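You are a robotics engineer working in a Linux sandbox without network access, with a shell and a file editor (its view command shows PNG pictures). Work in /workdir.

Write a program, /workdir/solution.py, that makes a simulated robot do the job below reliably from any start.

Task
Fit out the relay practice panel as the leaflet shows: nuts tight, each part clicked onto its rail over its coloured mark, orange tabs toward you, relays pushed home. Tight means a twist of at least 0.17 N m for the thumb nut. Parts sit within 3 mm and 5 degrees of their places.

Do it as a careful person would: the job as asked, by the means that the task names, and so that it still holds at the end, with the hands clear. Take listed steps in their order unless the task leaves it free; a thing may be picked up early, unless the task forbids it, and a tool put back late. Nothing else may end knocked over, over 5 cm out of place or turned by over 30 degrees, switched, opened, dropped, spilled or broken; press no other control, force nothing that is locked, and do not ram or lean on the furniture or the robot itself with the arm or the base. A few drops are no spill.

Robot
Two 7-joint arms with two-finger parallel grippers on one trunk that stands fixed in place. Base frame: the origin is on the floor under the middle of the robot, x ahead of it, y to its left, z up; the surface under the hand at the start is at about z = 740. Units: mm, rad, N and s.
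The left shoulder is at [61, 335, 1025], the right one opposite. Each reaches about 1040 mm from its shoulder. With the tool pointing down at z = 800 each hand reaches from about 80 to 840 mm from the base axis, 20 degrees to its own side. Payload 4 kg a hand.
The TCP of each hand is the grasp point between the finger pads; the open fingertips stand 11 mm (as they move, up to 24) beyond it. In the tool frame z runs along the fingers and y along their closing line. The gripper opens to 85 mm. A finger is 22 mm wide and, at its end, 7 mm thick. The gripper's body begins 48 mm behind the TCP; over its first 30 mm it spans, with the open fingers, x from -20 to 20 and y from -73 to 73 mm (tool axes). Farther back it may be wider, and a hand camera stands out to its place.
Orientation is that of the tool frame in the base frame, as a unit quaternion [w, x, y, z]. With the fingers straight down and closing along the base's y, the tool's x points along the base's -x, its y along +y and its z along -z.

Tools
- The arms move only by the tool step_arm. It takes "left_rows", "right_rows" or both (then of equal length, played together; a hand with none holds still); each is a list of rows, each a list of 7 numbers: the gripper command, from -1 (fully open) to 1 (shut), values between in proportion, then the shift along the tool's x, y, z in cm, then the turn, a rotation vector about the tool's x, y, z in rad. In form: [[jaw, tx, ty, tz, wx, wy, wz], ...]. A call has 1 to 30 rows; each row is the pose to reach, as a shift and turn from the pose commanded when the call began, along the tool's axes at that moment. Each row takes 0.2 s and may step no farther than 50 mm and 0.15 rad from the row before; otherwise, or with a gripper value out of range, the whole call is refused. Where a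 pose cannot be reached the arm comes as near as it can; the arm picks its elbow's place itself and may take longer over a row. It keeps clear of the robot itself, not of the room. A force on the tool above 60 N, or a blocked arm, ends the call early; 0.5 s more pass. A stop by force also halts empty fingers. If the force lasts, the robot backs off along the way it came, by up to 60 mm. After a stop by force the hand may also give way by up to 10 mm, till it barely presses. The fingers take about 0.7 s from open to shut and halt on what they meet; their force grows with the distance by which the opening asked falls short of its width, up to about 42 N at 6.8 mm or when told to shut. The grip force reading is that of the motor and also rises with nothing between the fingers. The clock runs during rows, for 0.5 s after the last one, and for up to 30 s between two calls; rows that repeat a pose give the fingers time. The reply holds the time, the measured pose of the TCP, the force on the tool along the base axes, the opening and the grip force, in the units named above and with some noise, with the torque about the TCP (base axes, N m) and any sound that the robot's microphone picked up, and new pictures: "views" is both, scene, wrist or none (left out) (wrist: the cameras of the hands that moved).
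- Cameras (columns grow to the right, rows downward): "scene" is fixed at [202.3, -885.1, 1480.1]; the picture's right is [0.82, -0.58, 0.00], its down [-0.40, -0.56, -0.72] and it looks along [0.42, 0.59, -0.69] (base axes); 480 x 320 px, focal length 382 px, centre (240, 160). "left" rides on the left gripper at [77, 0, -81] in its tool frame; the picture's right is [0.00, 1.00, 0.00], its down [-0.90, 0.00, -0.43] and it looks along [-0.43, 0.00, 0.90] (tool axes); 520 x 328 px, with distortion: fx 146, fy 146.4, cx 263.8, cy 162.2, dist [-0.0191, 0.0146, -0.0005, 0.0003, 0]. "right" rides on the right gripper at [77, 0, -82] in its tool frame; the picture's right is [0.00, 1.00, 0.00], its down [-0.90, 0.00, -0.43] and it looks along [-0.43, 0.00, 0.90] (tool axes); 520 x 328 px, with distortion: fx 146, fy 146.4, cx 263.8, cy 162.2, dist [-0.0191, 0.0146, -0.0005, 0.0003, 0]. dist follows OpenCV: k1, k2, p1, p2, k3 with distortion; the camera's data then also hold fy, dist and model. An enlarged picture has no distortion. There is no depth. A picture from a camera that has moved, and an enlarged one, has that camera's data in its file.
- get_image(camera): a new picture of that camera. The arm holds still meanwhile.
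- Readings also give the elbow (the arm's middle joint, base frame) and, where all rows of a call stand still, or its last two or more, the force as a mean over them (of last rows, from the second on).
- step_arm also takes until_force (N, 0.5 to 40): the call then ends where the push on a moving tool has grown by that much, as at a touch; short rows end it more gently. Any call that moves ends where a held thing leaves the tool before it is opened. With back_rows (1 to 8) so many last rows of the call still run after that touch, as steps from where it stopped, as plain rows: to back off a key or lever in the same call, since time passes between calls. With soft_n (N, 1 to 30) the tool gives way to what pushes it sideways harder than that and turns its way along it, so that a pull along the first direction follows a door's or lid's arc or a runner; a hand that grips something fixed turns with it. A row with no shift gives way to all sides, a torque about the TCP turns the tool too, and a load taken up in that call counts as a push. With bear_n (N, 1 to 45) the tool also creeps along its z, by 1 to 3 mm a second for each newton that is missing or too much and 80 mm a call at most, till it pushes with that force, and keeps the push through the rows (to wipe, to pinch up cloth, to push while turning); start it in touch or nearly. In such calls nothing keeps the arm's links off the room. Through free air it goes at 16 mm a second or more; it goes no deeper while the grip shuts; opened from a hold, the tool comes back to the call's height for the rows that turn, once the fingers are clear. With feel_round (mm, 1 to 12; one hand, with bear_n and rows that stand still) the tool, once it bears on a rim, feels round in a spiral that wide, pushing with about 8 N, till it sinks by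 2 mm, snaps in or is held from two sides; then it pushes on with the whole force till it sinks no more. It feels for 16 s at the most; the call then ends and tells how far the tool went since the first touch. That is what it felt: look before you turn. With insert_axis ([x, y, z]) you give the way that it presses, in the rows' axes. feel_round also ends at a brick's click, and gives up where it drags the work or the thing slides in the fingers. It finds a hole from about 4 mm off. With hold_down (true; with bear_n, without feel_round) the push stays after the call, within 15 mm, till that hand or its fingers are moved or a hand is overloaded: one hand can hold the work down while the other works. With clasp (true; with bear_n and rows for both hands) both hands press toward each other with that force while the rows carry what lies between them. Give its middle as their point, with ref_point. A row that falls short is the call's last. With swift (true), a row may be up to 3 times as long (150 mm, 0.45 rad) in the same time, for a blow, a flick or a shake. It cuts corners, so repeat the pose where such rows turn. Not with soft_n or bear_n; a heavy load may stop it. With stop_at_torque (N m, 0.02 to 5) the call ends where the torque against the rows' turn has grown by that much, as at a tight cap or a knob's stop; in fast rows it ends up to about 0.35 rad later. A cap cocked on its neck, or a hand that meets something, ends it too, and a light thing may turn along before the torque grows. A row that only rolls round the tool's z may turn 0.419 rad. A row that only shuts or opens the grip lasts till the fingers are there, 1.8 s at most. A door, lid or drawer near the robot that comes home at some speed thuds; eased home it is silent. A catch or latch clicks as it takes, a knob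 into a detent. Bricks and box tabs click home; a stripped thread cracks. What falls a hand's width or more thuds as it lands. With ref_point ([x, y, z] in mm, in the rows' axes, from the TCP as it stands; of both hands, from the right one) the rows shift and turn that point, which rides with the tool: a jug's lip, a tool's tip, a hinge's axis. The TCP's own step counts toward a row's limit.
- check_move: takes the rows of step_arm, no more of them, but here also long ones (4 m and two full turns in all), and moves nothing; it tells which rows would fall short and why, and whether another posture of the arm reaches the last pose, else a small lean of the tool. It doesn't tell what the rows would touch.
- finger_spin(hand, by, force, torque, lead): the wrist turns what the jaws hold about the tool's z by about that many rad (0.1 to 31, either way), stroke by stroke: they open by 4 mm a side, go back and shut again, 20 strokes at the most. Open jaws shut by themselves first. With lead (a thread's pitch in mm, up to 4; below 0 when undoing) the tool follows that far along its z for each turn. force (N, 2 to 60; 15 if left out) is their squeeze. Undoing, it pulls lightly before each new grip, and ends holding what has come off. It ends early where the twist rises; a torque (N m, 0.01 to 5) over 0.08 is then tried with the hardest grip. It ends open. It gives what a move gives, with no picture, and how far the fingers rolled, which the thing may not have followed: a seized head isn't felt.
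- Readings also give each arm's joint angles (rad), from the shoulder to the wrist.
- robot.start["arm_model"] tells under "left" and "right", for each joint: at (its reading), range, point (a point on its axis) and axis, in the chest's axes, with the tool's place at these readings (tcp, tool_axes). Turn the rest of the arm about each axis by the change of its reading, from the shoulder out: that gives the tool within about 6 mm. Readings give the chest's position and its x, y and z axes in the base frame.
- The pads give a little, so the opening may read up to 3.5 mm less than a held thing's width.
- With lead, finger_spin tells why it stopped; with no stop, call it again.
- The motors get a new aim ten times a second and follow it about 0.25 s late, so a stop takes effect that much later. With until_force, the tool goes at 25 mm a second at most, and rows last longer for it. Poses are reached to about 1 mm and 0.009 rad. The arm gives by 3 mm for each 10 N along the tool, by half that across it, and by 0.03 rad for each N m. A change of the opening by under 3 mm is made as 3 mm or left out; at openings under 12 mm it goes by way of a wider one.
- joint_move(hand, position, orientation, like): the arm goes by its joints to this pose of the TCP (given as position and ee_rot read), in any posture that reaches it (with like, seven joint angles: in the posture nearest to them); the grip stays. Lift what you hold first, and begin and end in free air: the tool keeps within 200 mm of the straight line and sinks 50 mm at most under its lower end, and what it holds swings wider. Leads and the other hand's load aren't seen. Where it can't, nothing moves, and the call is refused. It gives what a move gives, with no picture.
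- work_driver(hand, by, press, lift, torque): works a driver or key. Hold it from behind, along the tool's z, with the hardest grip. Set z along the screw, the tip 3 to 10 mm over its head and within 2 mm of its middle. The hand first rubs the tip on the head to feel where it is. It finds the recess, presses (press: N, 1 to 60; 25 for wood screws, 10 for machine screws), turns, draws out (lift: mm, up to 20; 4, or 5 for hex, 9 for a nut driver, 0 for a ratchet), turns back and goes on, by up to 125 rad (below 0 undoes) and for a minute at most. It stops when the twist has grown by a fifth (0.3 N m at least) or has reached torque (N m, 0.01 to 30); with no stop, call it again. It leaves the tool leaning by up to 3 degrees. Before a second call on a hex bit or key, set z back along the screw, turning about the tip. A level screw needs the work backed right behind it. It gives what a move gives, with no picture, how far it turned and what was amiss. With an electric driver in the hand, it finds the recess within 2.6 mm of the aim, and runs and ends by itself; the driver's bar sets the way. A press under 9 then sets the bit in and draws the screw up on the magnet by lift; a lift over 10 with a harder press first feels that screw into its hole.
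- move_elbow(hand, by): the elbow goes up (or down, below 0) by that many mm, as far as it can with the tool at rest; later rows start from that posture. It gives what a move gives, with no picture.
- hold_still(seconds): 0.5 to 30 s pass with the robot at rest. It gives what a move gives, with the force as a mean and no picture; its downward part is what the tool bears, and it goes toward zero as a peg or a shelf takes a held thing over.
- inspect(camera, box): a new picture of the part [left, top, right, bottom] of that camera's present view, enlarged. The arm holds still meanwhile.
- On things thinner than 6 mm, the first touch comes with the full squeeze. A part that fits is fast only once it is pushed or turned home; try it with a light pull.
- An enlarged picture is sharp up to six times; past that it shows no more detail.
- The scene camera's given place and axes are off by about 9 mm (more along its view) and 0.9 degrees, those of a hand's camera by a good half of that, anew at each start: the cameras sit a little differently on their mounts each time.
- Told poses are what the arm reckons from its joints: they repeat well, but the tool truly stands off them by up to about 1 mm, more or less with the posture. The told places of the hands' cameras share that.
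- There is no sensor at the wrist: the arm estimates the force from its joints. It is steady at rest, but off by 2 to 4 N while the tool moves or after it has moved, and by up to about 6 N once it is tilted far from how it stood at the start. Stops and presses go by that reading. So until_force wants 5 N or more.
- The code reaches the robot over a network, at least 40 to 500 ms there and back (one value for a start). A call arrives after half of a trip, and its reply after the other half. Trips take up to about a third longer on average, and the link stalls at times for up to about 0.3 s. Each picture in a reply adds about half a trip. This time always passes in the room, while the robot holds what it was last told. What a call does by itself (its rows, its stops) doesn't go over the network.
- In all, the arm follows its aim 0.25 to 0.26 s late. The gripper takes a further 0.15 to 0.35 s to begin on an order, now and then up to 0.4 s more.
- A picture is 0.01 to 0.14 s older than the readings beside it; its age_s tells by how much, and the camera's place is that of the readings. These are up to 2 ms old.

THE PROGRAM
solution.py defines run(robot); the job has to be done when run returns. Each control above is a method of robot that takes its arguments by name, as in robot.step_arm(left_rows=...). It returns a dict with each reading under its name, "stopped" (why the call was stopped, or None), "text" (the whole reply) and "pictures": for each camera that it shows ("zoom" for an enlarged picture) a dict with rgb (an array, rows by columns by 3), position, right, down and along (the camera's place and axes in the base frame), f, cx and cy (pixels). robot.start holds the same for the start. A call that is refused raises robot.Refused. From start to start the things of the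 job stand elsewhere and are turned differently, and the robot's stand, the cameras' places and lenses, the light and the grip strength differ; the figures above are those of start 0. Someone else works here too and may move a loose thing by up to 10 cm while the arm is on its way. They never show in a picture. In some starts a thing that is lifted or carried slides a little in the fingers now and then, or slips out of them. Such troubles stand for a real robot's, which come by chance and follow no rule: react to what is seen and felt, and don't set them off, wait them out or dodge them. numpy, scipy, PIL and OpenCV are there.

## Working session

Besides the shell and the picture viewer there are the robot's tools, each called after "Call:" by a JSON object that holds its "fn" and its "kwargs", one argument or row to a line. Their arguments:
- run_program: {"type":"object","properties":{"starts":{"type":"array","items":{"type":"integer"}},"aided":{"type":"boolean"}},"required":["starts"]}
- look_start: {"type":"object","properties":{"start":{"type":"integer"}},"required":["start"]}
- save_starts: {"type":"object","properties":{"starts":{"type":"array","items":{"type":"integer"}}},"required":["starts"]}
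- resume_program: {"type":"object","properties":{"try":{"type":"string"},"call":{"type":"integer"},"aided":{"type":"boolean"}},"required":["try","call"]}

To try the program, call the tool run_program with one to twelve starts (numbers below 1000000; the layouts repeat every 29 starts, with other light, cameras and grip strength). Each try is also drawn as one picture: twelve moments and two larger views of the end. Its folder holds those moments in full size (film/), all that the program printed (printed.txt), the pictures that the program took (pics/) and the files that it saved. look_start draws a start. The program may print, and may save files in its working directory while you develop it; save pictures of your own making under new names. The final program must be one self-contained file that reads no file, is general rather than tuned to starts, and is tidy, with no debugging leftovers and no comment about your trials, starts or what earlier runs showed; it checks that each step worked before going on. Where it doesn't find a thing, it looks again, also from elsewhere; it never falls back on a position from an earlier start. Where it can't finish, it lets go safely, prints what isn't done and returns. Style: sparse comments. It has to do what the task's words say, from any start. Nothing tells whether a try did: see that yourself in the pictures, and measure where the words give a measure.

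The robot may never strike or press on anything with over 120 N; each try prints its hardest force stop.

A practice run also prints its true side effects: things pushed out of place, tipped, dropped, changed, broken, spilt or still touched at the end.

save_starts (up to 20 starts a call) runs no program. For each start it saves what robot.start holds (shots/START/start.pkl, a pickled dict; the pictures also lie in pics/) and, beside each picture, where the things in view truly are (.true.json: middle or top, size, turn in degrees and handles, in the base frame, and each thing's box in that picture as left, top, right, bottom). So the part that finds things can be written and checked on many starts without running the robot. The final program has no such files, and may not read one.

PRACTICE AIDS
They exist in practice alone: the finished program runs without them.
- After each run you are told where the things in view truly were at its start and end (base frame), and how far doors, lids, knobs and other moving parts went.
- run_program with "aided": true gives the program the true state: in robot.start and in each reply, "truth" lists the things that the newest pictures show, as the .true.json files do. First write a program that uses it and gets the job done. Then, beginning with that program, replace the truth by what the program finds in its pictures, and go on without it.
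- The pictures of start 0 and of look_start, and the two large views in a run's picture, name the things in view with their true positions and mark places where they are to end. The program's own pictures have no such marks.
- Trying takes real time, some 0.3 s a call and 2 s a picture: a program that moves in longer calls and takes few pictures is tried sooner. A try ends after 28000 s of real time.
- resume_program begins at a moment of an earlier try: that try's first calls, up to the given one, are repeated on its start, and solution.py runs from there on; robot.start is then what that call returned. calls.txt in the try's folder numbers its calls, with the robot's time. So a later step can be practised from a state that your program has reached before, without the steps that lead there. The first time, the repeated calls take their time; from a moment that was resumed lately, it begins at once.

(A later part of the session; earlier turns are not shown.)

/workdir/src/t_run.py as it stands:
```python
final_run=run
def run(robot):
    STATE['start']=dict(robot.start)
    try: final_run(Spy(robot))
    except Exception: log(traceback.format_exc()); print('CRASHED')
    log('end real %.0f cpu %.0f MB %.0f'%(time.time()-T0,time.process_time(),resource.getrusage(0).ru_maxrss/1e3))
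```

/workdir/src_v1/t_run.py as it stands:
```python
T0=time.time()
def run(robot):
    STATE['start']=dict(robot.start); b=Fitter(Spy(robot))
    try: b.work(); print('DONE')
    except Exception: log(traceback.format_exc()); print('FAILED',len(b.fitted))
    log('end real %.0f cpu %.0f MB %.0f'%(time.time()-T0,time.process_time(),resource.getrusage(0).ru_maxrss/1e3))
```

```bash
cd /workdir && cat src/e_survey.py src/f_bench.py
```

```text
# ---------------------------------------------------------------- finding things

CELL = 2.0
MAP_CORNER = np.array([150.0, -860.0])
MAP = MAP_CORNER + CELL * np.dstack(np.mgrid[:460, :860])


def wood_tint(views):
    return np.median(np.vstack([tint(view.rgb[::6, ::6]).reshape(-1, 3) for view in views]), axis=0)


def disc(radius):
    return cv2.getStructuringElement(cv2.MORPH_ELLIPSE, (2 * int(radius / CELL) + 1,) * 2)


def footprint(items, margin=0.0):
    mask = np.zeros(MAP.shape[:2], np.uint8)
    for shape, frame in items:
        for solid in shape.solids:
            cells = (apply(frame, solid)[:, :2] - MAP_CORNER)[:, ::-1] / CELL
            cv2.fillConvexPoly(mask, cv2.convexHull(cells.round().astype(np.int32)), 1)
    return cv2.dilate(mask, disc(margin)) > 0


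def depth_in(mask):
    return CELL * cv2.distanceTransform(mask.astype(np.uint8), cv2.DIST_L2, cv2.DIST_MASK_PRECISE)


def clutter_map(views, known=()):
    """For each cell of the table, the share of pictures that show no bare wood there; nan if none shows it."""
    cells = np.dstack([MAP, np.full(MAP.shape[:2], TABLE + 6)])
    seen, odd = np.zeros((2, *MAP.shape[:2]))
    for view in views:
        hidden = cv2.dilate(sum(view.outline(*blocker) for blocker in view.blockers[:2]), np.ones((25, 25)))
        for body in known:
            hidden |= cv2.dilate(view.outline(*body), np.ones((19, 19) if body[0] is LEAFLET else (7, 7)))
        pixels = np.clip(view.project(cells), -9, 9999)
        shown = view.covers(pixels) & (sample(hidden, pixels) == 0)
        seen += shown
        odd += shown * sample(view.odd, pixels)
    return odd / np.where(seen > 0, seen, np.nan)


def largest_patch(mask):
    labels, count = ndimage.label(mask)
    if not count:
        raise Trouble("the table is not in view")
    return labels == 1 + np.bincount(labels.ravel())[1:].argmax()


def table_top(clutter):
    """The cells of the table: unlike the tiled floor it has long runs of one colour."""
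    top = np.ones(clutter.shape, bool)
    for axis, kernel in ((1, (3, 101)), (0, (101, 3))):
        runs = cv2.morphologyEx((clutter < 0.3).astype(np.uint8), cv2.MORPH_OPEN, np.ones(kernel), borderValue=0)
        span = np.nonzero((largest_patch(clutter < 0.3) & (runs > 0)).any(axis))[0]
        index = np.indices(top.shape)[1 - axis]
        top &= (index >= span[0]) & (index <= span[-1])
    return top


def find_leaflet(mask):
    """The pose of the leaflet's foot: the longest side of the largest patch that faces the robot."""
    patch = largest_patch(cv2.morphologyEx(mask.astype(np.uint8), cv2.MORPH_OPEN, disc(28)))
    hull = ConvexHull(MAP[patch])
    ends = hull.points[hull.simplices]
    outward = hull.equations[(np.linalg.norm(ends[:, 0] - ends[:, 1], axis=1) * -hull.equations[:, 0]).argmax()]
    along = np.array([outward[1], -outward[0]])
    foot = hull.points[hull.points @ outward[:2] + outward[2] > -20] @ along
    middle = along * (foot.min() + foot.max()) / 2 - outward[:2] * outward[2]
    return shift(*middle, TABLE) @ turn(z=np.arctan2(-outward[1], -outward[0]))


def best_views(views, point, radius, count=2):
    """The pictures that show the surroundings of a point most steeply."""
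    rim = ring(radius, 0, n=12) + point

    def merit(view):
        return view.shows(rim).mean() + 0.3 * unit(view.camera[:3, 3] - point)[2]

    return sorted((view for view in views if view.shows(point[None])[0]), key=merit, reverse=True)[:count]


def colour_match(kind, colour, slack=1.0):
    return np.exp(-0.5 * np.sum(((colour - kind.colour) / (slack * kind.colour_spread)) ** 2))


def likeness(kind, frame, views):
    """How well edges, colour and a bare rim bear out that this thing lies here. Glare only ever brightens."""
    colours, rims = [], []
    for view in views:
        mask = view.outline(kind.shape, frame)
        beyond = cv2.distanceTransform(1 - mask, cv2.DIST_L2, 3) / view.scale(frame[:3, 3])
        rim = (beyond > 5) & (beyond < 10)
        rims.append(view.odd[rim].sum() / max(rim.sum(), 1))
        colours.append(view.colour(mask))
    darkest = min(colours, key=lambda colour: colour[2])
    return edge_score(kind.shape, frame, views) * (0.3 + 0.7 * colour_match(kind, darkest)) * (1 - 0.5 * np.mean(rims))


def likeliest(things):
    return max(filter(None, things), key=lambda thing: thing.likeness, default=None)


def identify(kinds, place, views, level=TABLE, radius=25):
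    """The likeliest thing near a place, or None. The usual ways to lie are tried first."""
    best = None
    for usual in (True, False):
        fits = {}
        for kind in kinds:
            if kind.shape not in fits:
                trials = [frame for rest in (kind.rests if usual else kind.tumbles) for view in views[:2] for frame in
                          match(kind.shape, all_headings(kind.shape, rest, place, level), view, radius)]
                trials.sort(key=lambda frame: -edge_score(kind.shape, frame, views, 1.5))
                fits[kind.shape] = [fit(kind.shape, frame, views)[0] for frame in trials[:6]]
            best = likeliest([best] + [Thing(kind, f, likeness(kind, f, views), views) for f in fits[kind.shape]])
        if best and best.likeness > 0.42:
            break
    if best and best.likeness > 0.18:
        best.orient(views)
        return best
    return None


def kinds_by_colour(kinds, body, views):
    colours = [view.colour(view.outline(*body)) for view in views]
    return [kind for kind in kinds if max(colour_match(kind, colour, 2) for colour in colours) > 0.3]


def find_bars(choices, count, mask, views):
    """Up to count long things in a mask. choices: their kinds, each with the level that it may lie on."""
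    steps = CELL * np.dstack(np.mgrid[-56:57, -56:57])
    bars = [(abs(steps @ rotation(a * Z)[:2, :2]) < (110, 13)).all(2) for a in np.arange(0, PI, PI / 24)]
    found, tried = [], np.zeros(mask.shape, bool)
    for _ in range(count + 6):
        rest = (mask & ~footprint([thing.body for thing in found], 17)).astype(np.float32)
        cover = functools.reduce(np.maximum, (cv2.filter2D(rest, -1, bar / bar.sum()) for bar in bars))
        cover = cv2.GaussianBlur(cover, (0, 0), 2) * ~tried
        if len(found) == count or cover.max() < 0.4:
            break
        place = np.r_[MAP[np.unravel_index(cover.argmax(), cover.shape)], TABLE + REST_TOP]
        tried |= np.linalg.norm(MAP - place[:2], axis=2) < 20
        near = best_views(views, place, 120, 3)
        thing = near and likeliest(identify([kind], place, near, level, 45) for kind, level in choices)
        if thing and edge_score(*thing.body, near) > 0.27 and room([thing.body], [t.body for t in found]) > 0:
            found.append(thing)
    return found


def next_patch(mask):
    """The middle of the leftmost patch that could be a part, as a round body; or None."""
    depth = depth_in(mask)
    peaks = (depth >= 6) & (depth == cv2.dilate(depth, np.ones((25, 25))))
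    if not peaks.any():
        return None
    best = MAP[peaks][:, 1].argmax()
    return Shape([cylinder(min(depth[peaks][best], 30), -10, 10)], pitch=8), shift(*MAP[peaks][best], TABLE + 10)


def is_gone(thing, views):
    """Whether the pictures show that a thing no longer lies as it did."""
    views = [view for view in best_views(views, thing.middle, thing.shape.radius)
             if view.shows(apply(thing.frame, thing.shape.skin)).mean() > 0.7]
    if not views or (here := fit(*thing.body, views, reach=2)[1]) > 0.5:
        return False
    trials = match(thing.shape, all_headings(*thing.body, thing.middle, lowest([thing.body])), views[0], 22)
    return here < 0.18 or max(fit(thing.shape, frame, views)[1] for frame in trials) > 1.25 * here + 0.05


# ---------------------------------------------------------------- the bench: looking and getting about

DETOURS = [(-back, 0, rise) for rise, back in ((0, 0), (40, 0), (40, 50), (90, 0), (70, 110), (160, 40), (120, 190))]


class Bench:
    """The arms, and what is known of the table."""

    def __init__(self, robot):
        self.arms = [Arm(robot, "left"), Arm(robot, "right")]
        self.plate = self.top = None
        self.plate_lost = False
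        self.sweep_lines = itertools.cycle((560, 490, 620))
        self.fixtures, self.loose = [], []
        self.fitted = []  # poses in the plate's frame

    def other(self, arm):
        return self.arms[arm is self.arms[0]]

    def panel(self, without=None):
        if self.plate is None:
            return []
        bodies = [(PLATE, np.eye(4))] + [(STUD, shift(*stud)) for stud in STUDS]
        bodies += [thing.body for thing in self.fitted if thing is not without]
        return [(shape, self.plate @ frame) for shape, frame in bodies]

    def obstacles(self, without=None):
        return self.fixtures + self.panel(without) + [thing.body for thing in self.loose if thing is not without]

    def missing(self):
        known = self.loose + self.fitted + [arm.load for arm in self.arms if arm.load]
        return collections.Counter(step.kind for step in STEPS) - collections.Counter(thing.kind for thing in known)

    def travel(self, arm, target, alone=True):
        """Brings a hand to a pose through free air; alone: the other arm makes way first."""
        other = self.other(arm)
        if alone:
            self.park(other)
        joints = arm.chain.solve(target)
        if joints is None:
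            raise Trouble(f"the {arm.name} arm does not reach")
        obstacles = self.obstacles() + other.bodies(other.tool)
        needed = min(20, *(room(arm.bodies(end), obstacles) for end in (arm.aim, target))) - 3
        closest = min(340, *(arm.chain.stretch(end) for end in (arm.aim, target))) - 20
        for detour, curve in itertools.product(DETOURS, (0, 0.5, 1)):
            rows = arm.route(target, joints, curve, detour)
            halfway = [pose((a + b)[:3, 3] / 2, b[:3, :3]) for a, b in zip([arm.aim] + rows, rows)]
            if min(map(arm.chain.stretch, rows)) > closest and all(
                    room(bodies, obstacles) >= needed and lowest(bodies) > TABLE + 10
                    for bodies in map(arm.bodies, rows + halfway)):
                return arm.move(rows + [target])
        raise Trouble(f"no free way for the {arm.name} arm")

    def park(self, arm):
        if apart(arm.aim, arm.home)[0] > 10:
            self.travel(arm, arm.home, alone=False)
        if abs(arm.joints - arm.chain.solve(arm.home)).max() > 0.35 and not arm.load:
            with contextlib.suppress(Trouble):
                arm.swing(arm.home)

    def is_free(self, arm, tool):
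        return arm.reaches(tool) and room(arm.bodies(tool), self.obstacles()) > 20

    def free_arms(self, place):
        """The empty hands, the one on the side of a place first."""
        return sorted((arm for arm in self.arms if not arm.load), key=lambda arm: -arm.side * place[1])

    def look_from_two_sides(self, place, radius, distance=240):
        for arm, yaw in itertools.product(self.free_arms(place), (0.5, 1.3, -0.3, 2.1, 2.9)):
            tools = [arm.eased(arm.viewpoint(place, distance, yaw) @ shift(y=y), place) for y in (-75, 75)]
            if all(self.is_free(arm, tool) for tool in tools):
                views = []
                for tool in sorted(tools, key=lambda tool: apart(arm.aim, tool)[0]):
                    self.travel(arm, tool)
                    views.append(arm.look(place, radius))
                return views
        return []

    def sweep(self):
        """Pictures of the whole table, for each arm; from another line each time."""
        views, x = {}, next(self.sweep_lines)
        for arm in self.arms:
            views[arm] = []
            for y in arm.side * np.array([590, 440, 290, 150, 40]):
                self.travel(arm, arm.viewpoint((x, y, TABLE), 400, PI / 2, 0.15))
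                views[arm] += [arm.look((ahead, y, TABLE), 120) for ahead in (390, 610, 850)]
            arm.wood = wood_tint(views[arm][1:9:3])
            for view in views[arm]:
                view.wood = arm.wood
        return views

    def calibrate(self, arm):
        """Finds how a hand's camera truly sits, from views of the plate's perforation."""
        sightings = []
        for yaw, lean in ((0.2, 0), (0.2, 0.5), (1.3, -0.45), (2.3, 0), (3.4, 0), (1.8, 0.4), (-0.4, 0.2), (0.8, 0)):
            tool = arm.viewpoint(self.plate[:3, 3], 250, yaw, lean)
            if self.is_free(arm, tool):
                self.travel(arm, tool)
                arm.rest()
                view = arm.look(self.plate[:3, 3], 105)
                if (seen := sight_plate(view, self.plate)) is not None:
                    sightings.append((view.camera, seen))
            for some in itertools.combinations(sightings, 5):
                error, plate, misfit = solve_mount(some)
                if misfit < 1.2:
                    arm.mount_error, self.plate = arm.mount_error @ error, plate
                    return error
        raise Trouble(f"the {arm.name} camera could not be calibrated")

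    def survey(self):
        for arm in sorted(self.arms, key=lambda arm: -arm.side * arm.tool[1, 3]):
            self.park(arm)
        by_arm = self.sweep()
        views = sum(by_arm.values(), [])
        self.plate, score = search_plate(PLATE, self.arms[1].look((560, 0, TABLE), 260), [(560, 0)], 260)
        if score < 0.3:
            raise Trouble("the plate was not found")
        self.find_table(views)
        for arm in self.arms[::-1]:
            error = self.calibrate(arm)
            for view in by_arm[arm]:
                view.camera = view.camera @ error
        self.find_table(views)
        bars = find_bars([(CHANNEL_KIND, TABLE), (KINDS["rail"], TABLE + REST_TOP)], 3, self.unexplained(views), views)
        self.fixtures += [bar.body for bar in bars if bar.kind is CHANNEL_KIND]
        self.loose = [bar for bar in bars if bar.kind is not CHANNEL_KIND]
        if len(bars) != 3 or len(self.loose) != 2:
            raise Trouble("the rails were not found")
        middle = (self.loose[0].middle + self.loose[1].middle) / 2
        self.fixtures.append((RAIL_REST, shift(*middle[:2], TABLE) @ turn(z=heading(self.loose[0].frame))))
        self.take_stock(views)
        return True

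    def find_table(self, views):
        clutter = clutter_map(views)
        self.top = table_top(clutter)
        leaflet = find_leaflet((clutter > 0.7) & (depth_in(self.top) > 3) & ~footprint(self.panel(), 15))
        self.fixtures, self.loose = [(LEAFLET, fit(LEAFLET, leaflet, views[2::3], reach=8)[0])], []

    def unexplained(self, views, share=0.7):
        known = self.obstacles()
        clutter = clutter_map(views, known)
        shown = (depth_in(self.top) > 3) & ~np.isnan(clutter) & ~footprint(known, 6)
        return ndimage.binary_fill_holes((clutter > share) & shown) & shown

    def take_stock(self, views, share=0.7):
        """Strikes off what the pictures no longer show, and looks closely at whatever is new in them."""
        self.loose = [thing for thing in self.loose if not is_gone(thing, views)]
        rail = KINDS["rail"]
        if self.missing()[rail]:
            levels = [(rail, TABLE), (rail, TABLE + REST_TOP)]
            self.loose += find_bars(levels, self.missing()[rail], self.unexplained(views, share), views)
        mask = self.unexplained(views, share)
        small = [kind for kind in KINDS.values() if kind is not rail]
        for _ in range(40):
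            patch = next_patch(mask)
            if not patch or not self.missing() and all(thing.likeness > 0.3 for thing in self.loose):
                break
            place = patch[1][:3, 3]
            close = self.look_from_two_sides(place, 62)
            thing = close and identify(kinds_by_colour(small, patch, close), place, close, radius=32)
            mask &= ~footprint([patch, thing.body] if thing else [patch], 9)
            if thing:
                self.enter(thing)
                if thing.middle[2] > TABLE + 20:
                    mask &= self.unexplained(views, share)

    def enter(self, thing):
        """Adds a thing to the stock. If that makes one too many of its kind, the least likely is something else."""
        if not self.missing()[thing.kind]:
            self.loose.append(thing)
            thing = min((t for t in self.loose if t.kind is thing.kind), key=lambda t: t.likeness)
            self.loose.remove(thing)
            thing = identify([kind for kind in self.missing() if kind.shape is not RAIL], thing.middle, thing.views)
        if thing:
            self.loose.append(thing)

    def search(self, place):
        """Looks for what is missing: round a place first, then all over the table."""
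        self.take_stock(self.look_from_two_sides(np.r_[place[:2], TABLE], 190, 340))
        if self.missing():
            views = sum(self.sweep().values(), [])
            self.take_stock(views)
            self.take_stock(views, 0.3)

    def find_plate(self, arm):
        """Updates the loose plate's pose from where the hand is; tells whether it has kept its place."""
        between = (self.plate[:3, 3] + np.r_[arm.tool[:2, 3], self.plate[2, 3]]) / 2
        plate = track_plate(assembly(*self.fitted), arm.look(between, 100, arm.bodies(arm.tool)[3:]), self.plate)
        if plate is None:
            self.plate_lost = True
            raise Trouble("the plate is not where it was")
        self.plate, before = plate, self.plate
        return apart(before, plate)[0] < 5

    def search_plate(self):
        views = self.look_from_two_sides(self.plate[:3, 3], 190, 340)
        if views:
            shape, places = assembly(*self.fitted), self.plate[:3, 3] + spots((-75, 0, 75), (-75, 0, 75), [0])
            plate, score = best_of([fit(shape, self.plate, views), search_plate(shape, views[1], places, 45)])
            if score > 0.3:
                self.plate, self.plate_lost = plate, False
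                return
        raise Trouble("the plate was not found")
```

```bash
cd /workdir && cat src/g_plan.py
```

```text
# ---------------------------------------------------------------- planning

Hold = collections.namedtuple("Hold", "cost arm grip frame room")  # frame: the pose of the part
HAND_OVER, SET_ASIDE = 3.0, 12.0  # costs, on the scale of the grips' costs
BACK_OFF = shift(z=-60)
HANDLES = [shift(x, y, STRIP) @ grip.tool for x in (0, -106, 106) for y in (RAIL_Y, -RAIL_Y)
           for grip in KINDS["rail"].grips if grip.cost == 0 and grip.tool[2, 2] < 0]


def cheapest(holds):
    return min(filter(None, holds), key=lambda hold: hold.cost, default=None)


@functools.lru_cache(None)
def go_together(a, b):
    """Whether two hands can have these grips on one part at once."""
    if a.tool[:3, 2] @ b.tool[:3, 2] > 0.1:
        return False
    return all(room(hand(a.width + open_a, a.tool @ shift(z=-back_a)),
                    hand(b.width + open_b, b.tool @ shift(z=-back_b))) > 2
               for open_a, back_a, open_b, back_b in ((0, 0, 0, 0), (12, 0, 14, 0), (12, 15, 0, 0), (0, 0, 14, 15)))


class Planner(Bench):
    """Chooses hands, grips and ways."""

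    def __init__(self, robot):
        super().__init__(robot)
        self.setbacks = collections.Counter()

    def hold(self, arm, grip, frame, obstacles, tilt=0.85):
        """A hold on a part at a pose, if the hand gets there and has room to open."""
        tool = frame @ grip.tool
        if -tool[2, 2] < np.cos(tilt) or lowest(hand(grip.width, tool)) < TABLE + 1:
            return None
        if not arm.chain.spans(shift(z=55) @ tool) or not arm.reaches(tool):
            return None
        free = min(room(hand(grip.width + 9, tool), obstacles), room(hand(grip.width, tool)[:1], obstacles))
        stretch = arm.chain.stretch(tool)
        cost = grip.cost + self.setbacks[arm, grip] + 0.4 * max(0, 6 - free) + 0.02 * max(0, stretch - 670)
        return Hold(cost, arm, grip, frame, free) if free > 0.7 else None

    def free_spots(self, near, radius, without=None, count=5):
        """Places on the table, well within reach, with room around them."""
        free = np.minimum(depth_in(~footprint(self.obstacles(without))), depth_in(self.top) - 10)
        merit = np.minimum(free, radius + 35) - 0.08 * np.linalg.norm(MAP - near[:2], axis=2)
        merit[(free < radius) | (abs(MAP - (500, 0)) > (190, 450)).any(2)] = -np.inf
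        spots = []
        while len(spots) < count and merit.max() > -np.inf:
            spots.append(MAP[np.unravel_index(merit.argmax(), merit.shape)])
            merit[np.linalg.norm(MAP - spots[-1], axis=2) < 70] = -np.inf
        return spots

    def meeting(self, giver, given, taken, shape, spots):
        """A pose of a part in the air at which one hand can give it to the other."""
        taker = self.other(giver)
        across = unit(given.tool[:3, 2] - taken.tool[:3, 2]) * taker.side
        lined_up = pose(axes=Rotation.align_vectors([Y], [across])[0].as_matrix()) @ pose(-shape.middle)
        turns = [turn(z=yaw) @ turn(y=roll) @ lined_up for yaw in (0, -0.5, 0.5) for roll in np.arange(16) * PI / 8]

        def ease(frame):
            a, b = (frame @ given.tool)[:3], (frame @ taken.tool)[:3]
            return (a + b)[:, 2] @ (0.3, 0, -1) + abs(a - b)[1, 2] + 0.2 * (a + b)[2, 0]

        turns, obstacles = sorted(turns, key=ease)[:-9:-1], self.obstacles(giver.load)
        for spot, turned in itertools.product(spots, turns):
            for height in (115, 190):
                frame = shift(*spot, TABLE + height) @ turned
                bodies = hand(given.width + 12, frame @ given.tool) + hand(taken.width + 14, frame @ taken.tool)
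                if lowest(bodies) < TABLE + 30 or room(bodies + [(shape, frame)], obstacles) < 25:
                    continue
                if all(arm.reaches(frame @ grip.tool @ back) for back in (BACK_OFF, np.eye(4))
                       for arm, grip in ((taker, taken), (giver, given))):
                    return frame
                break
        return None

    def ways(self, step, near):
        """Gives a function that tells the next hold, with the whole cost, from a grip on a part to its seat."""
        obstacles = self.obstacles()
        spots = self.free_spots(np.array([480, 0.5 * near[1]]), 15, count=3) + [(470, 0)]
        tilt = 0.06 if step.kind.shape is NUT else 0.56

        @functools.lru_cache(None)
        def way_on(arm, grip, hand_overs=2):
            if not hand_overs:
                return cheapest(self.hold(arm, grip, self.plate @ step.seat @ twin, obstacles, tilt)
                                for twin in step.kind.twins)
            best = way_on(arm, grip, hand_overs - 1)
            limit = best.cost if best else SET_ASIDE
            if limit < hand_overs * HAND_OVER + 0.5:
                return best
            grips = [g for g in step.kind.grips if hand_overs == 1 or g.cost < 1.5 and go_together(grip, g)]
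            onward = filter(None, (way_on(self.other(arm), taken, hand_overs - 1) and
                                   (way_on(self.other(arm), taken, hand_overs - 1).cost + HAND_OVER, taken)
                                   for taken in grips))
            for cost, taken in sorted(onward, key=lambda item: item[0] + 0.1 * item[1].cost):
                if cost < limit and go_together(grip, taken):
                    frame = self.meeting(arm, grip, taken, step.kind.shape, spots)
                    if frame is not None:
                        return Hold(cost, self.other(arm), taken, frame, 0)
            return best

        return way_on

    def picks(self, thing):
        obstacles = self.obstacles(thing)
        holds = (self.hold(arm, grip, thing.frame, obstacles) for arm in self.arms for grip in thing.kind.grips)
        return sorted(filter(None, holds), key=lambda hold: hold.cost)

    def best_pick(self, thing, way_on):
        holds = self.picks(thing)[:16]
        best = holds[0]._replace(cost=holds[0].cost + SET_ASIDE) if holds else None
        for hand_overs, hold in itertools.product(range(3), holds):
            if hold.cost + hand_overs * HAND_OVER < best.cost and (onward := way_on(hold.arm, hold.grip, hand_overs)):
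                best = cheapest([best, hold._replace(cost=hold.cost + onward.cost)])
        return best

    def lay_down(self, arm, way_on):
        """Where to put down what a hand holds, if possible so that it can go on from there."""
        kind, obstacles, best = arm.load.kind, self.obstacles(), None
        rests = [rest @ twin for rest in kind.rests + kind.tumbles for twin in HALF_TURN]
        rests = [rest for rest in rests if (rest @ arm.grip.tool)[2, 2] < -0.6]
        for spot in self.free_spots(np.array([460, 0.4 * arm.tool[1, 3]]), min(kind.shape.radius, 30) + 8, count=14):
            frames = [frame for rest in rests for frame in all_headings(kind.shape, rest, spot, TABLE, 8)
                      if clearance(kind.shape, frame, obstacles) > 8]
            hold = cheapest(self.hold(arm, arm.grip, frame, obstacles, 0.95) for frame in frames)
            if hold:
                again = way_on and self.best_pick(Thing(kind, hold.frame), way_on)
                best = cheapest([best, hold._replace(cost=again.cost if again else SET_ASIDE)])
                if best.cost < SET_ASIDE or not way_on:
                    break
        return best

    def slide_path(self, end_cost):
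        """Poses through which the plate can slide, round what is in the way, to where end_cost is least."""
        def grid(half):
            return 4.0 * np.dstack(np.mgrid[-half:half + 1, -half:half + 1])

        def overlaps(mask, margin):
            local = sample(mask.astype(np.float32), (grid(85) + self.plate[:2, 3] - MAP_CORNER)[..., ::-1] / CELL)
            shapes = ((abs(grid(44) @ rotation(a * Z)[:2, :2]) < (125 + margin, 100 + margin)).all(2) for a in angles)
            return np.array([cv2.filter2D(local, -1, np.float32(s))[45:-45, 45:-45] for s in shapes]).round(2)

        angles = wrap(np.arange(72) * PI / 36)
        places = grid(40) + self.plate[:2, 3]
        blocked = footprint(self.fixtures + [thing.body for thing in self.loose])
        blocked |= (depth_in(~self.top) > 45) | (MAP[..., 0] < 195)
        toll = 1 + 0.2 * overlaps(blocked, 10) + 4 * overlaps(blocked, 3) + 0.004 * overlaps(~self.top, 0)
        ahead = np.float32([end_cost(places, a) for a in angles]) + overlaps(~self.top, 5) + 3 * toll
        for _ in range(160):
            beside = ndimage.minimum_filter(ahead, footprint=ndimage.generate_binary_structure(3, 1), mode="nearest")
            beside[[0, -1]] = np.minimum(beside[[0, -1]], ahead[[-1, 0]])
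            ahead = np.minimum(ahead, beside + toll)
        cells = [np.array([round(heading(self.plate) * 36 / PI), 40, 40])]
        while True:
            near = np.clip(cells[-1] + np.int_([0 * X, X, -X, Y, -Y, Z, -Z]), (-999, 0, 0), (999, 80, 80))
            best = ahead[near[:, 0] % 72, near[:, 1], near[:, 2]].argmin()
            if best == 0:
                break
            cells.append(near[best])
        cells = np.array([(heading(self.plate) * 36 / PI, 40, 40)] * 2 + cells[1:] + cells[-1:] * 2)
        return [shift(*self.plate[:2, 3] + 4 * (xy - 40), self.plate[2, 3]) @ turn(z=k * PI / 36)
                for k, xy in ((row[0], row[1:]) for row in ndimage.uniform_filter1d(cells, 3, axis=0))]

    def stroke(self, path):
        """The hand, and the grip on a rail, that take the plate farthest along a path."""
        options = []
        obstacles = self.fixtures + [thing.body for thing in self.loose]
        on_plate = [body for body in self.panel() if body[0] is not RAIL]
        for arm, handle in itertools.product(self.arms, HANDLES):
            joints = arm.chain.solve(self.plate @ handle)
            if joints is None or room(hand(46, self.plate @ handle), on_plate) < 1.5:
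                continue
            tools = []
            for frame in path:
                last, joints = joints, arm.chain.solve(frame @ handle)
                if joints is None or abs(joints - last)[6] > 1 or room(hand(46, frame @ handle), obstacles) < 5:
                    break
                tools.append(frame @ handle)
            options.append((len(tools) - abs(handle[0, 3]) / 200, arm, handle, tools))
        if not any(option[3] for option in options):
            raise Trouble("no hand can take hold of the plate")
        return max(options, key=lambda option: option[0])[1:]
```

```bash
cd /workdir && cat src/h_work.py
```

```text
# ---------------------------------------------------------------- handling parts

HOVER = 95.0


class Handler(Planner):
    """Picks parts up, passes them from hand to hand and puts them down."""

    def __init__(self, robot):
        super().__init__(robot)
        self.last_place = np.array([500.0, 0, TABLE])
        self.chosen = []

    def persist(self, move, *arguments, tries=24):
        """Repeats a move until it tells that its aim is reached, recovering from mishaps on the way."""
        reason = "it did not work"
        for _ in range(tries):
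            try:
                if self.plate_lost:
                    self.search_plate()
                if move(*arguments):
                    return
            except Trouble as trouble:
                reason = str(trouble)
                self.setbacks.update(self.chosen)
                self.recover()
        raise Trouble(reason)

    def recover(self):
        """Takes stock of the hands after a mishap and gets them clear."""
        for arm in self.arms:
            arm.rest()
            arm.aim = arm.tool
            if arm.load and arm.gap < 5:
                self.last_place, arm.load = arm.held[:3, 3], None
        for arm in sorted(self.arms, key=lambda arm: bool(arm.load)):
            other = self.other(arm)
            with contextlib.suppress(Trouble):
                if not arm.load and not arm.asked:
                    arm.set_gap(arm.gap + 10)
                if room(arm.bodies(arm.tool), other.bodies(other.tool)) < 25:
                    arm.glide(arm.tool @ BACK_OFF)
                elif arm.tool[2, 3] < TABLE + 150:
                    arm.rise(TABLE + 160 - arm.tool[2, 3])

    def fetch(self, step):
        if self.missing():
            self.search(self.last_place)
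        things = [thing for thing in self.loose if thing.kind is step.kind]
        if not things:
            raise Trouble(f"the {step.name} is not to be seen")
        strays = [thing for thing in things if clearance(*thing.body, self.panel()) < 3]
        way_on = self.ways(step, things[0].middle)
        options = [(self.best_pick(thing, way_on), thing) for thing in strays or things]
        if not any(hold for hold, _ in options):
            neighbours = sorted(self.loose, key=lambda other: clearance(*things[0].body, [other.body]))[1:4]
            options = [(cheapest(self.picks(thing)), thing) for thing in neighbours]
        hold, thing = min(options, key=lambda option: option[0].cost if option[0] else np.inf, default=(None, None))
        if not hold:
            raise Trouble(f"the {step.name} cannot be taken hold of")
        self.chosen = [(hold.arm, hold.grip)]
        self.pick(thing, hold)

    def pick(self, thing, hold):
        arm, grip = hold.arm, hold.grip
        self.last_place = thing.middle
        arm.asked = min(grip.width + 9 + min(hold.room, 11), OPEN)
        self.travel(arm, arm.eased(shift(z=HOVER) @ thing.frame @ grip.tool))
        views = [arm.look(thing.middle, 105)]
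        gone = [other for other in self.loose if is_gone(other, views)]
        if not gone:
            arm.glide(shift(z=40) @ thing.frame @ grip.tool, 70)
            views.append(arm.look(thing.middle, thing.shape.radius + 8))
            gone = [thing] if is_gone(thing, views[1:]) else []
        if gone:
            self.loose = [other for other in self.loose if other not in gone]
            self.chosen = []
            raise Trouble("something has been moved")
        spread = ON_TABLE[:5] + (1e-4,) if thing.shape is NUT and abs(thing.frame[2, 2]) > 0.9 else ON_TABLE
        thing.frame = fit(*thing.body, views, spread)[0]
        tool = thing.frame @ grip.tool
        self.loose.remove(thing)
        arm.approach(shift(z=8) @ tool, tool)
        self.take(arm, thing, grip)
        if arm.feel(shift(z=9) @ arm.tool):
            self.let_go(arm)
            raise Trouble("the part is stuck")
        arm.rise(HOVER - 9)
        self.check_load(arm)

    def take(self, arm, thing, grip):
        """Shuts the fingers on a part, which squares it up between them."""
        arm.set_gap(0)
        if abs(arm.gap - grip.width) > 3.5:
            raise Trouble("the fingers did not shut on the part as they should")
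        off = offset(thing.frame @ grip.tool, arm.tool) * (1, 0, 1, 0, 1, 0)
        arm.load, arm.grip = thing, dataclasses.replace(grip, tool=grip.tool @ nudge(off))

    def check_load(self, arm, helper=None):
        """Measures how a part lies in the fingers; tells whether that is as it was.

        A second hand near by looks too, and the part's pose is then the one that suits both."""
        thing = arm.load
        middle, radius = apply(arm.held, thing.shape.middle), thing.shape.radius + 8
        views = [arm.look(middle, radius, hand(helper.gap, helper.tool) if helper else ())]
        if arm.gap < 5:
            raise Trouble("the part has slipped out")
        thing.frame, score = fit_in_hand(thing.shape, arm.held, views[0])
        if score < 0.3 or abs(arm.gap - arm.grip.width) > 4:
            thing.in_doubt = True
        if helper:
            views.append(helper.look(middle, radius, hand(arm.gap, arm.tool)))
        thing.orient(views)
        moved = apart(arm.held @ pose(thing.shape.middle), thing.frame @ pose(thing.shape.middle))
        arm.grip = dataclasses.replace(arm.grip, tool=inv(thing.frame) @ arm.tool)
        if helper:
            thing.frame = fit(*thing.body, views, (20, 20, 20, 1e-4, 1e-4, 1e-4))[0]
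        return moved[0] < 3 and moved[1] < 0.06 and not thing.in_doubt

    def hand_over(self, giver, hold):
        taker, thing = hold.arm, giver.load
        self.travel(giver, hold.frame @ giver.grip.tool)
        if not self.check_load(giver):
            return
        taker.asked = hold.grip.width + 14
        self.travel(taker, hold.frame @ hold.grip.tool @ BACK_OFF, alone=False)
        if not self.check_load(giver, taker):
            return
        tool = thing.frame @ hold.grip.tool
        taker.glide(tool @ shift(z=-35), 70)
        taker.approach(tool @ shift(z=-20), tool)
        self.take(taker, thing, hold.grip)
        giver.load = None
        giver.set_gap(giver.gap + 12)
        giver.glide(giver.aim @ BACK_OFF, 70)
        self.check_load(taker, giver)

    def set_aside(self, arm, way_on=None):
        """Puts a part down on the table, where it will be looked at afresh."""
        if not arm.load:
            return True
        hold = self.lay_down(arm, way_on)
        if not hold:
            raise Trouble("there is no room to put the part down")
        tool = hold.frame @ arm.grip.tool
        self.travel(arm, arm.eased(shift(z=HOVER) @ tool))
        arm.glide(shift(z=50) @ tool, 70)
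        arm.feel(shift(z=-8) @ tool, 6)
        self.last_place = apply(hold.frame, arm.load.shape.middle)
        self.let_go(arm)
        return True

    def let_go(self, arm):
        arm.load = None
        arm.set_gap(arm.gap + 9)
        arm.rise(HOVER)


# ---------------------------------------------------------------- doing the job

NUT_TORQUE = 0.3
THREAD = 5.8  # how far a nut runs down its stud
FACING = -PI / 2  # the plate's heading with the orange tabs toward the robot


class Fitter(Handler):
    """Works through the leaflet."""

    def fit_part(self, step):
        self.setbacks.clear()
        if step.kind.shape is NUT:
            self.draw_near()
        self.persist(self.advance, step)
        if step.kind.shape is NUT:
            self.persist(self.tighten, self.fitted[-1], [], tries=12)

    def advance(self, step):
        """Takes the next move toward fitting a part; tells whether it is on its seat."""
        arm = next((arm for arm in self.arms if arm.load), None)
        if not arm:
            self.fetch(step)
            return False
        way_on = self.ways(step, arm.tool[:3, 3]) if arm.load.kind is step.kind and not arm.load.in_doubt else None
        hold = way_on and way_on(arm, arm.grip)
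        self.chosen = [(hold.arm, hold.grip)] if hold else []
        if not hold or hold.cost >= SET_ASIDE:
            self.set_aside(arm, way_on)
        elif hold.arm is not arm:
            self.hand_over(arm, hold)
        else:
            return self.seat(arm, inv(self.plate) @ hold.frame)
        return False

    def seat(self, arm, seat):
        thing = arm.load
        clear = 21 if thing.shape in (RAIL, NUT) else 13
        # A terminal block comes down a little apart from its neighbour.
        aside = 4 if thing.shape is BLOCK else 0

        def tool(z, x=0.0):
            return self.plate @ shift(x, 0, z) @ seat @ arm.grip.tool

        def height():
            return (inv(self.plate @ seat) @ arm.held)[2, 3]

        self.travel(arm, arm.eased(tool(HOVER, aside)))
        if not (self.find_plate(arm) and self.check_load(arm)):
            return False
        arm.glide(tool(55, aside), 70)
        arm.approach(tool(clear + 8, aside))
        # What the camera tells worst is how far the part is from it, so further tries vary that.
        for farther in (0, 2.5, -2.5, 0):
            if not (self.find_plate(arm) and self.check_load(arm)):
                arm.rise(HOVER - clear)
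                return False
            measured = arm.grip
            arm.grip = dataclasses.replace(measured, tool=measured.tool @ pose(farther * unit(arm.mount[:3, 3])))
            arm.clicked = False
            arm.feel(tool(clear + 4))
            arm.feel(tool(clear))
            unloaded = arm.force
            arm.feel(tool(-8), 6)
            if thing.shape in (RAIL, NUT):
                done = height() < (2.5 if thing.shape is RAIL else THREAD + 4) and arm.gap > 5
            else:
                done = height() < 7 and self.push_home(arm, unloaded)
            if done or self.lies_ready(arm, seat):
                self.let_go(arm)
                return (done or self.press_on_top(arm, thing, seat)) and self.check_seat(arm, thing, seat)
            arm.grip = measured
            if arm.feel(tool(clear + 8)) and arm.gap > 5 and height() < 4:
                self.let_go(arm)
                return self.check_seat(arm, thing, seat)
        thing.refuse()
        raise Trouble("the part does not go home")

    def push_home(self, arm, unloaded):
        """Presses straight down, harder and harder, until the part snaps in or slides in the fingers."""
        start = arm.tool[2, 3]
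        for _ in range(14):
            load = arm.force - unloaded
            if arm.clicked or load[2] > 50 or start - arm.tool[2, 3] > 6:
                break
            deeper = shift(*0.15 * load[:2], -min(4, (54 - load[2]) / 3)) @ arm.aim
            if arm.play(arm.line(deeper, 12) + [deeper])["stopped"]:
                break
        arm.play(arm.line(arm.tool, 30))
        return arm.clicked

    def lies_ready(self, arm, seat):
        """Whether the fingers have slid down a part that stands square on its seat."""
        if arm.load.shape in (RAIL, NUT) or (inv(self.plate @ seat) @ arm.held)[2, 3] > 0:
            return False
        self.check_load(arm)
        self.find_plate(arm)
        off = offset(self.plate @ seat, arm.held)
        return (abs(off) < (1.5, 1.5, 6, 0.05, 0.05, 0.05)).all()

    def press_on_top(self, arm, thing, seat):
        """Pushes a part home with the shut fingers, clear of the breaker's lever."""
        spot = (0, 7, 67.8) if thing.shape is BREAKER else (0, 0, thing.shape.corners[:, 2].max())
        axes = (self.plate @ seat @ arm.grip.tool)[:3, :3]
        tip = -11 * np.clip(10 * axes[2, 0], -1, 1) * X + finger_reach(0) * Z
        self.last_place = apply(self.plate @ seat, spot)
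        tool = pose(self.last_place - axes @ tip, axes)
        arm.set_gap(0)
        arm.glide(shift(z=22) @ tool, 70)
        arm.approach(shift(z=12) @ tool)
        unloaded = arm.force
        arm.feel(shift(z=-6) @ tool, 6)
        clicked = self.push_home(arm, unloaded)
        arm.rise(HOVER)
        return clicked

    def measure(self, arm, thing, spread, heights=(0,)):
        """How far a fitted part stands from its seat, and how well the picture bears that out."""
        self.find_plate(arm)
        seat = self.plate @ thing.frame
        view = arm.look(apply(seat, thing.shape.middle), thing.shape.radius + 8, self.panel(thing)[5:])
        frame, score = best_of(fit(thing.shape, seat @ shift(z=z), [view], spread) for z in heights)
        return offset(seat, frame), score

    def check_seat(self, arm, thing, seat):
        thing.frame = seat
        self.fitted.append(thing)
        with contextlib.suppress(Trouble):
            off, score = self.measure(arm, thing, ON_TABLE, [THREAD if thing.shape is NUT else 0])
            if not arm.clicked and (score < 0.2 or np.linalg.norm(off[:2]) > 3):
                self.fitted.pop()
                self.last_place = (self.plate @ seat)[:3, 3]
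        return thing in self.fitted

    def tighten(self, nut, rounds):
        """Grips a nut anew and spins it. It is tight when it is down and resists the full twist twice running."""
        seat, obstacles = self.plate @ nut.frame, self.obstacles(nut)
        arms = sorted(self.arms, key=lambda arm: apart(arm.tool, seat)[0])
        holds = (self.hold(arm, grip, seat, obstacles, 0.06) for arm in arms
                 for grip in sorted(nut.kind.grips, key=lambda grip: apart(seat @ grip.tool, arm.tool)[1]))
        hold = next(filter(None, holds), None)
        if not hold:
            raise Trouble("the nut is out of reach")
        arm = hold.arm
        arm.asked = hold.grip.width + 10
        self.travel(arm, shift(z=55) @ seat @ hold.grip.tool)
        off, _ = self.measure(arm, nut, (0.01, 0.01, 20, 1e-4, 1e-4, 1e-4), (0, 3, 6))
        height = np.clip(off[2], 0, THREAD)
        tool = self.plate @ nut.frame @ shift(z=height) @ hold.grip.tool
        arm.glide(shift(z=22) @ tool, 70)
        arm.approach(shift(z=10) @ tool, tool)
        reply = arm.call("finger_spin", hand=arm.name, by=31, lead=1.0, torque=NUT_TORQUE)
        arm.aim = arm.tool
        arm.set_gap(hold.grip.width + 10)
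        arm.rise(HOVER)
        rounds.append("rose to the torque" in str(reply["stopped"]))
        return height < 1.5 and rounds[-2:] == [True, True]

    def slide_plate(self, end_cost):
        """Slides and turns the plate over the table by one of its rails; tells whether it is as well as it can be."""
        path = self.slide_path(end_cost)
        left = apart(self.plate, path[-1])
        if left[0] < 5 and left[1] < 0.05:
            return True
        arm, handle, tools = self.stroke(path)
        arm.asked = 46
        self.travel(arm, arm.eased(shift(z=HOVER) @ self.plate @ handle))
        if not self.find_plate(arm):
            return False
        arm.glide(shift(z=55) @ self.plate @ handle, 70)
        arm.approach(shift(z=25) @ self.plate @ handle, self.plate @ handle)
        arm.set_gap(0)
        try:
            if abs(arm.gap - 35) < 3.5:
                arm.move(tools)
        finally:
            self.plate = arm.tool @ inv(handle)
        self.let_go(arm)
        self.find_plate(arm)
        return False

    def draw_near(self):
        """Draws the plate in if a stud is beyond the reach of both hands."""
        def overreach(places, angle):
            studs = places[..., None, :] + np.array(STUDS) @ rotation(angle * Z)[:2, :2].T
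            reach = np.minimum(*(np.linalg.norm(studs - arm.chain.shoulder[:2], axis=-1) for arm in self.arms))
            return np.maximum(reach.max(-1) - 685, 0)

        self.persist(lambda: overreach(self.plate[:2, 3], heading(self.plate)) < 18
                     or self.slide_plate(lambda places, angle: 3 * overreach(places, angle)), tries=8)

    def turn_to_face(self):
        def askew(angle):
            return abs(wrap(angle - FACING))

        self.persist(lambda: askew(heading(self.plate)) < 0.06
                     or self.slide_plate(lambda places, angle: np.full(places.shape[:2], 2e4 * askew(angle))), tries=10)
        if askew(heading(self.plate)) > 0.15:
            raise Trouble("there is no room to turn the plate")

    def clear_hands(self):
        self.plate_lost = False
        for arm in self.arms:
            with contextlib.suppress(Trouble):
                self.persist(self.set_aside, arm, tries=3)
        for arm in self.arms:
            with contextlib.suppress(Trouble):
                self.park(arm)


def run(robot):
    fitter = Fitter(robot)
    jobs = [("find the parts", functools.partial(fitter.persist, fitter.survey, tries=3))]
    jobs += [(f"fit the {step.name}", functools.partial(fitter.fit_part, step)) for step in STEPS]
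    jobs += [("turn the orange tabs toward the robot", fitter.turn_to_face)]
    try:
        while jobs:
            jobs[0][1]()
            jobs.pop(0)
    except Trouble as trouble:
        print(f"Stopped: {trouble}. Not done:", "; ".join(name for name, _ in jobs))
    else:
        print("The panel is fitted out.")
    fitter.clear_hands()
```

```bash
cd /workdir && sed -i 's/^final_run=run/final_run=run; T0=time.time()/' src/t_run.py && for s in 1 2 12 13 14 16 17 18 19 21; do echo "== $s"; grep -E "TROUBLE|stock|mount|search_plate|> " runs/021_start$s/log.txt | grep -v identify | cut -c1-170; grep identify runs/021_start$s/log.txt | awk '{n++} /None/{m++} END{print n" identify, "m+0" none"}'; done
```

```text
== 1
  45    37 search_plate [568.9 -40.2 750.7] -89.35 0.79
  60    66 mount [ 4.5  2.4 -7.5] [573.5 -38.5 760.3] -89.42 0.49
  76    92 mount [-2.1 -0.6 -2.8] [573.  -38.9 760.2] -89.36 0.38
 149   259 stock: missing []
24 identify, 2 none
== 2
  45    46 search_plate [567.8  87.1 751.9] 82.72 0.82
  60    78 mount [ 4.6 -0.5 -8.9] [571.8  90.3 760.3] 82.68 0.27
  76   107 mount [ 2.1  5.8 -0.4] [571.3  91.  759.7] 82.87 0.49
 149   294 stock: missing []
28 identify, 5 none
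== 12
  45    54 search_plate [481.7  24.8 761.2] -90.92 0.77
  60    89 mount [ 4.2 -3.6  0.8] [485.7  31.9 759.9] -91.28 0.37
  76   121 mount [-6.8 -0.6 -4.3] [486.1  32.3 759.9] -91.21 0.43
 149   309 stock: missing []
24 identify, 3 none
== 13
  46    44 search_plate [605.1  27.  753.8] 3.64 0.82
  61    73 mount [-0.9 -5.5 -8.6] [605.4  34.3 760.2] 3.48 0.33
  77    99 mount [ 0.6 -2.9 -0.8] [605.6  34.2 759.7] 3.43 0.32
 150   272 stock: missing []
24 identify, 2 none
== 14
  45    31 search_plate [463.7  -0.3 762.6] -68.16 0.76
  60    58 mount [ 5.6 -0.6  7. ] [470.8  -5.8 759.5] -67.95 0.54
  77    84 mount [-3.   7.3  1.6] [471.   -6.2 759.9] -67.89 0.35
 150   243 stock: missing []
24 identify, 3 none
== 16
  45    33 search_plate [579.3  45.6 756.7] -98.53 0.78
  60    60 mount [ 2.6 -2.8 -4.2] [580.6  50.4 759.9] -98.66 0.33
  76    85 mount [-3.   3.7  8.6] [580.5  51.8 760.8] -98.64 0.43
 149   261 stock: missing []
24 identify, 2 none
== 17
  45    40 search_plate [504.1  52.6 758.7] -90.55 0.78
  60    71 mount [ 1.1  0.4 -0.4] [507.8  55.7 759.6] -90.70 0.47
  77   100 mount [ 3.1  0.9 -0.7] [507.4  55.8 760.2] -90.65 0.38
  77   100 TROUBLE the rails were not found @ _run_module_as_main _run_code <module> run run persist survey
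 122   162 search_plate [507.5  55.4 758.3] -90.70 0.79
 137   193 mount [ 0.   0.2 -0.4] [507.8  55.6 759.9] -90.71 0.47
 154   221 mount [0.  0.1 0. ] [507.4  55.9 760.2] -90.68 0.34
 229   412 stock: missing []
44 identify, 14 none
== 18
  44    29 search_plate [480.9  98.1 761.8] -89.57 0.73
  59    56 mount [-2.4 -2.2  0.6] [476.4  99.4 760.6] -89.15 0.38
  75    80 mount [-2.2 -3.1  4.7] [476.9  99.1 759.7] -89.05 0.49
 148   249 stock: missing []
26 identify, 5 none
== 19
  46    45 search_plate [474.   94.9 762.4] -91.39 0.78
  61    76 mount [0.6 1.7 5.5] [473.6  89.3 760.2] -91.72 0.48
  78   106 mount [-2.4 -1.4 -2.5] [473.4  88.5 759.9] -91.95 0.54
  78   106 TROUBLE the rails were not found @ _run_module_as_main _run_code <module> run run persist survey
 123   170 search_plate [473.1  89.3 759. ] -91.79 0.83
 138   201 mount [-0.1 -0.2  0.2] [473.6  89.4 760. ] -91.70 0.41
 155   231 mount [-0.   0.1 -0.1] [473.2  88.5 760. ] -91.97 0.61
 228   397 stock: missing []
42 identify, 12 none
== 21
  44    28 search_plate [528.5   6.6 762.6] 83.54 0.78
  59    56 mount [0.5 5.4 8.4] [532.8  -3.6 760.1] 83.91 0.40
  76    82 mount [-3.2  2.1  1.2] [533.7  -2.7 760. ] 84.03 0.43
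 149   240 stock: missing []
24 identify, 3 none
```

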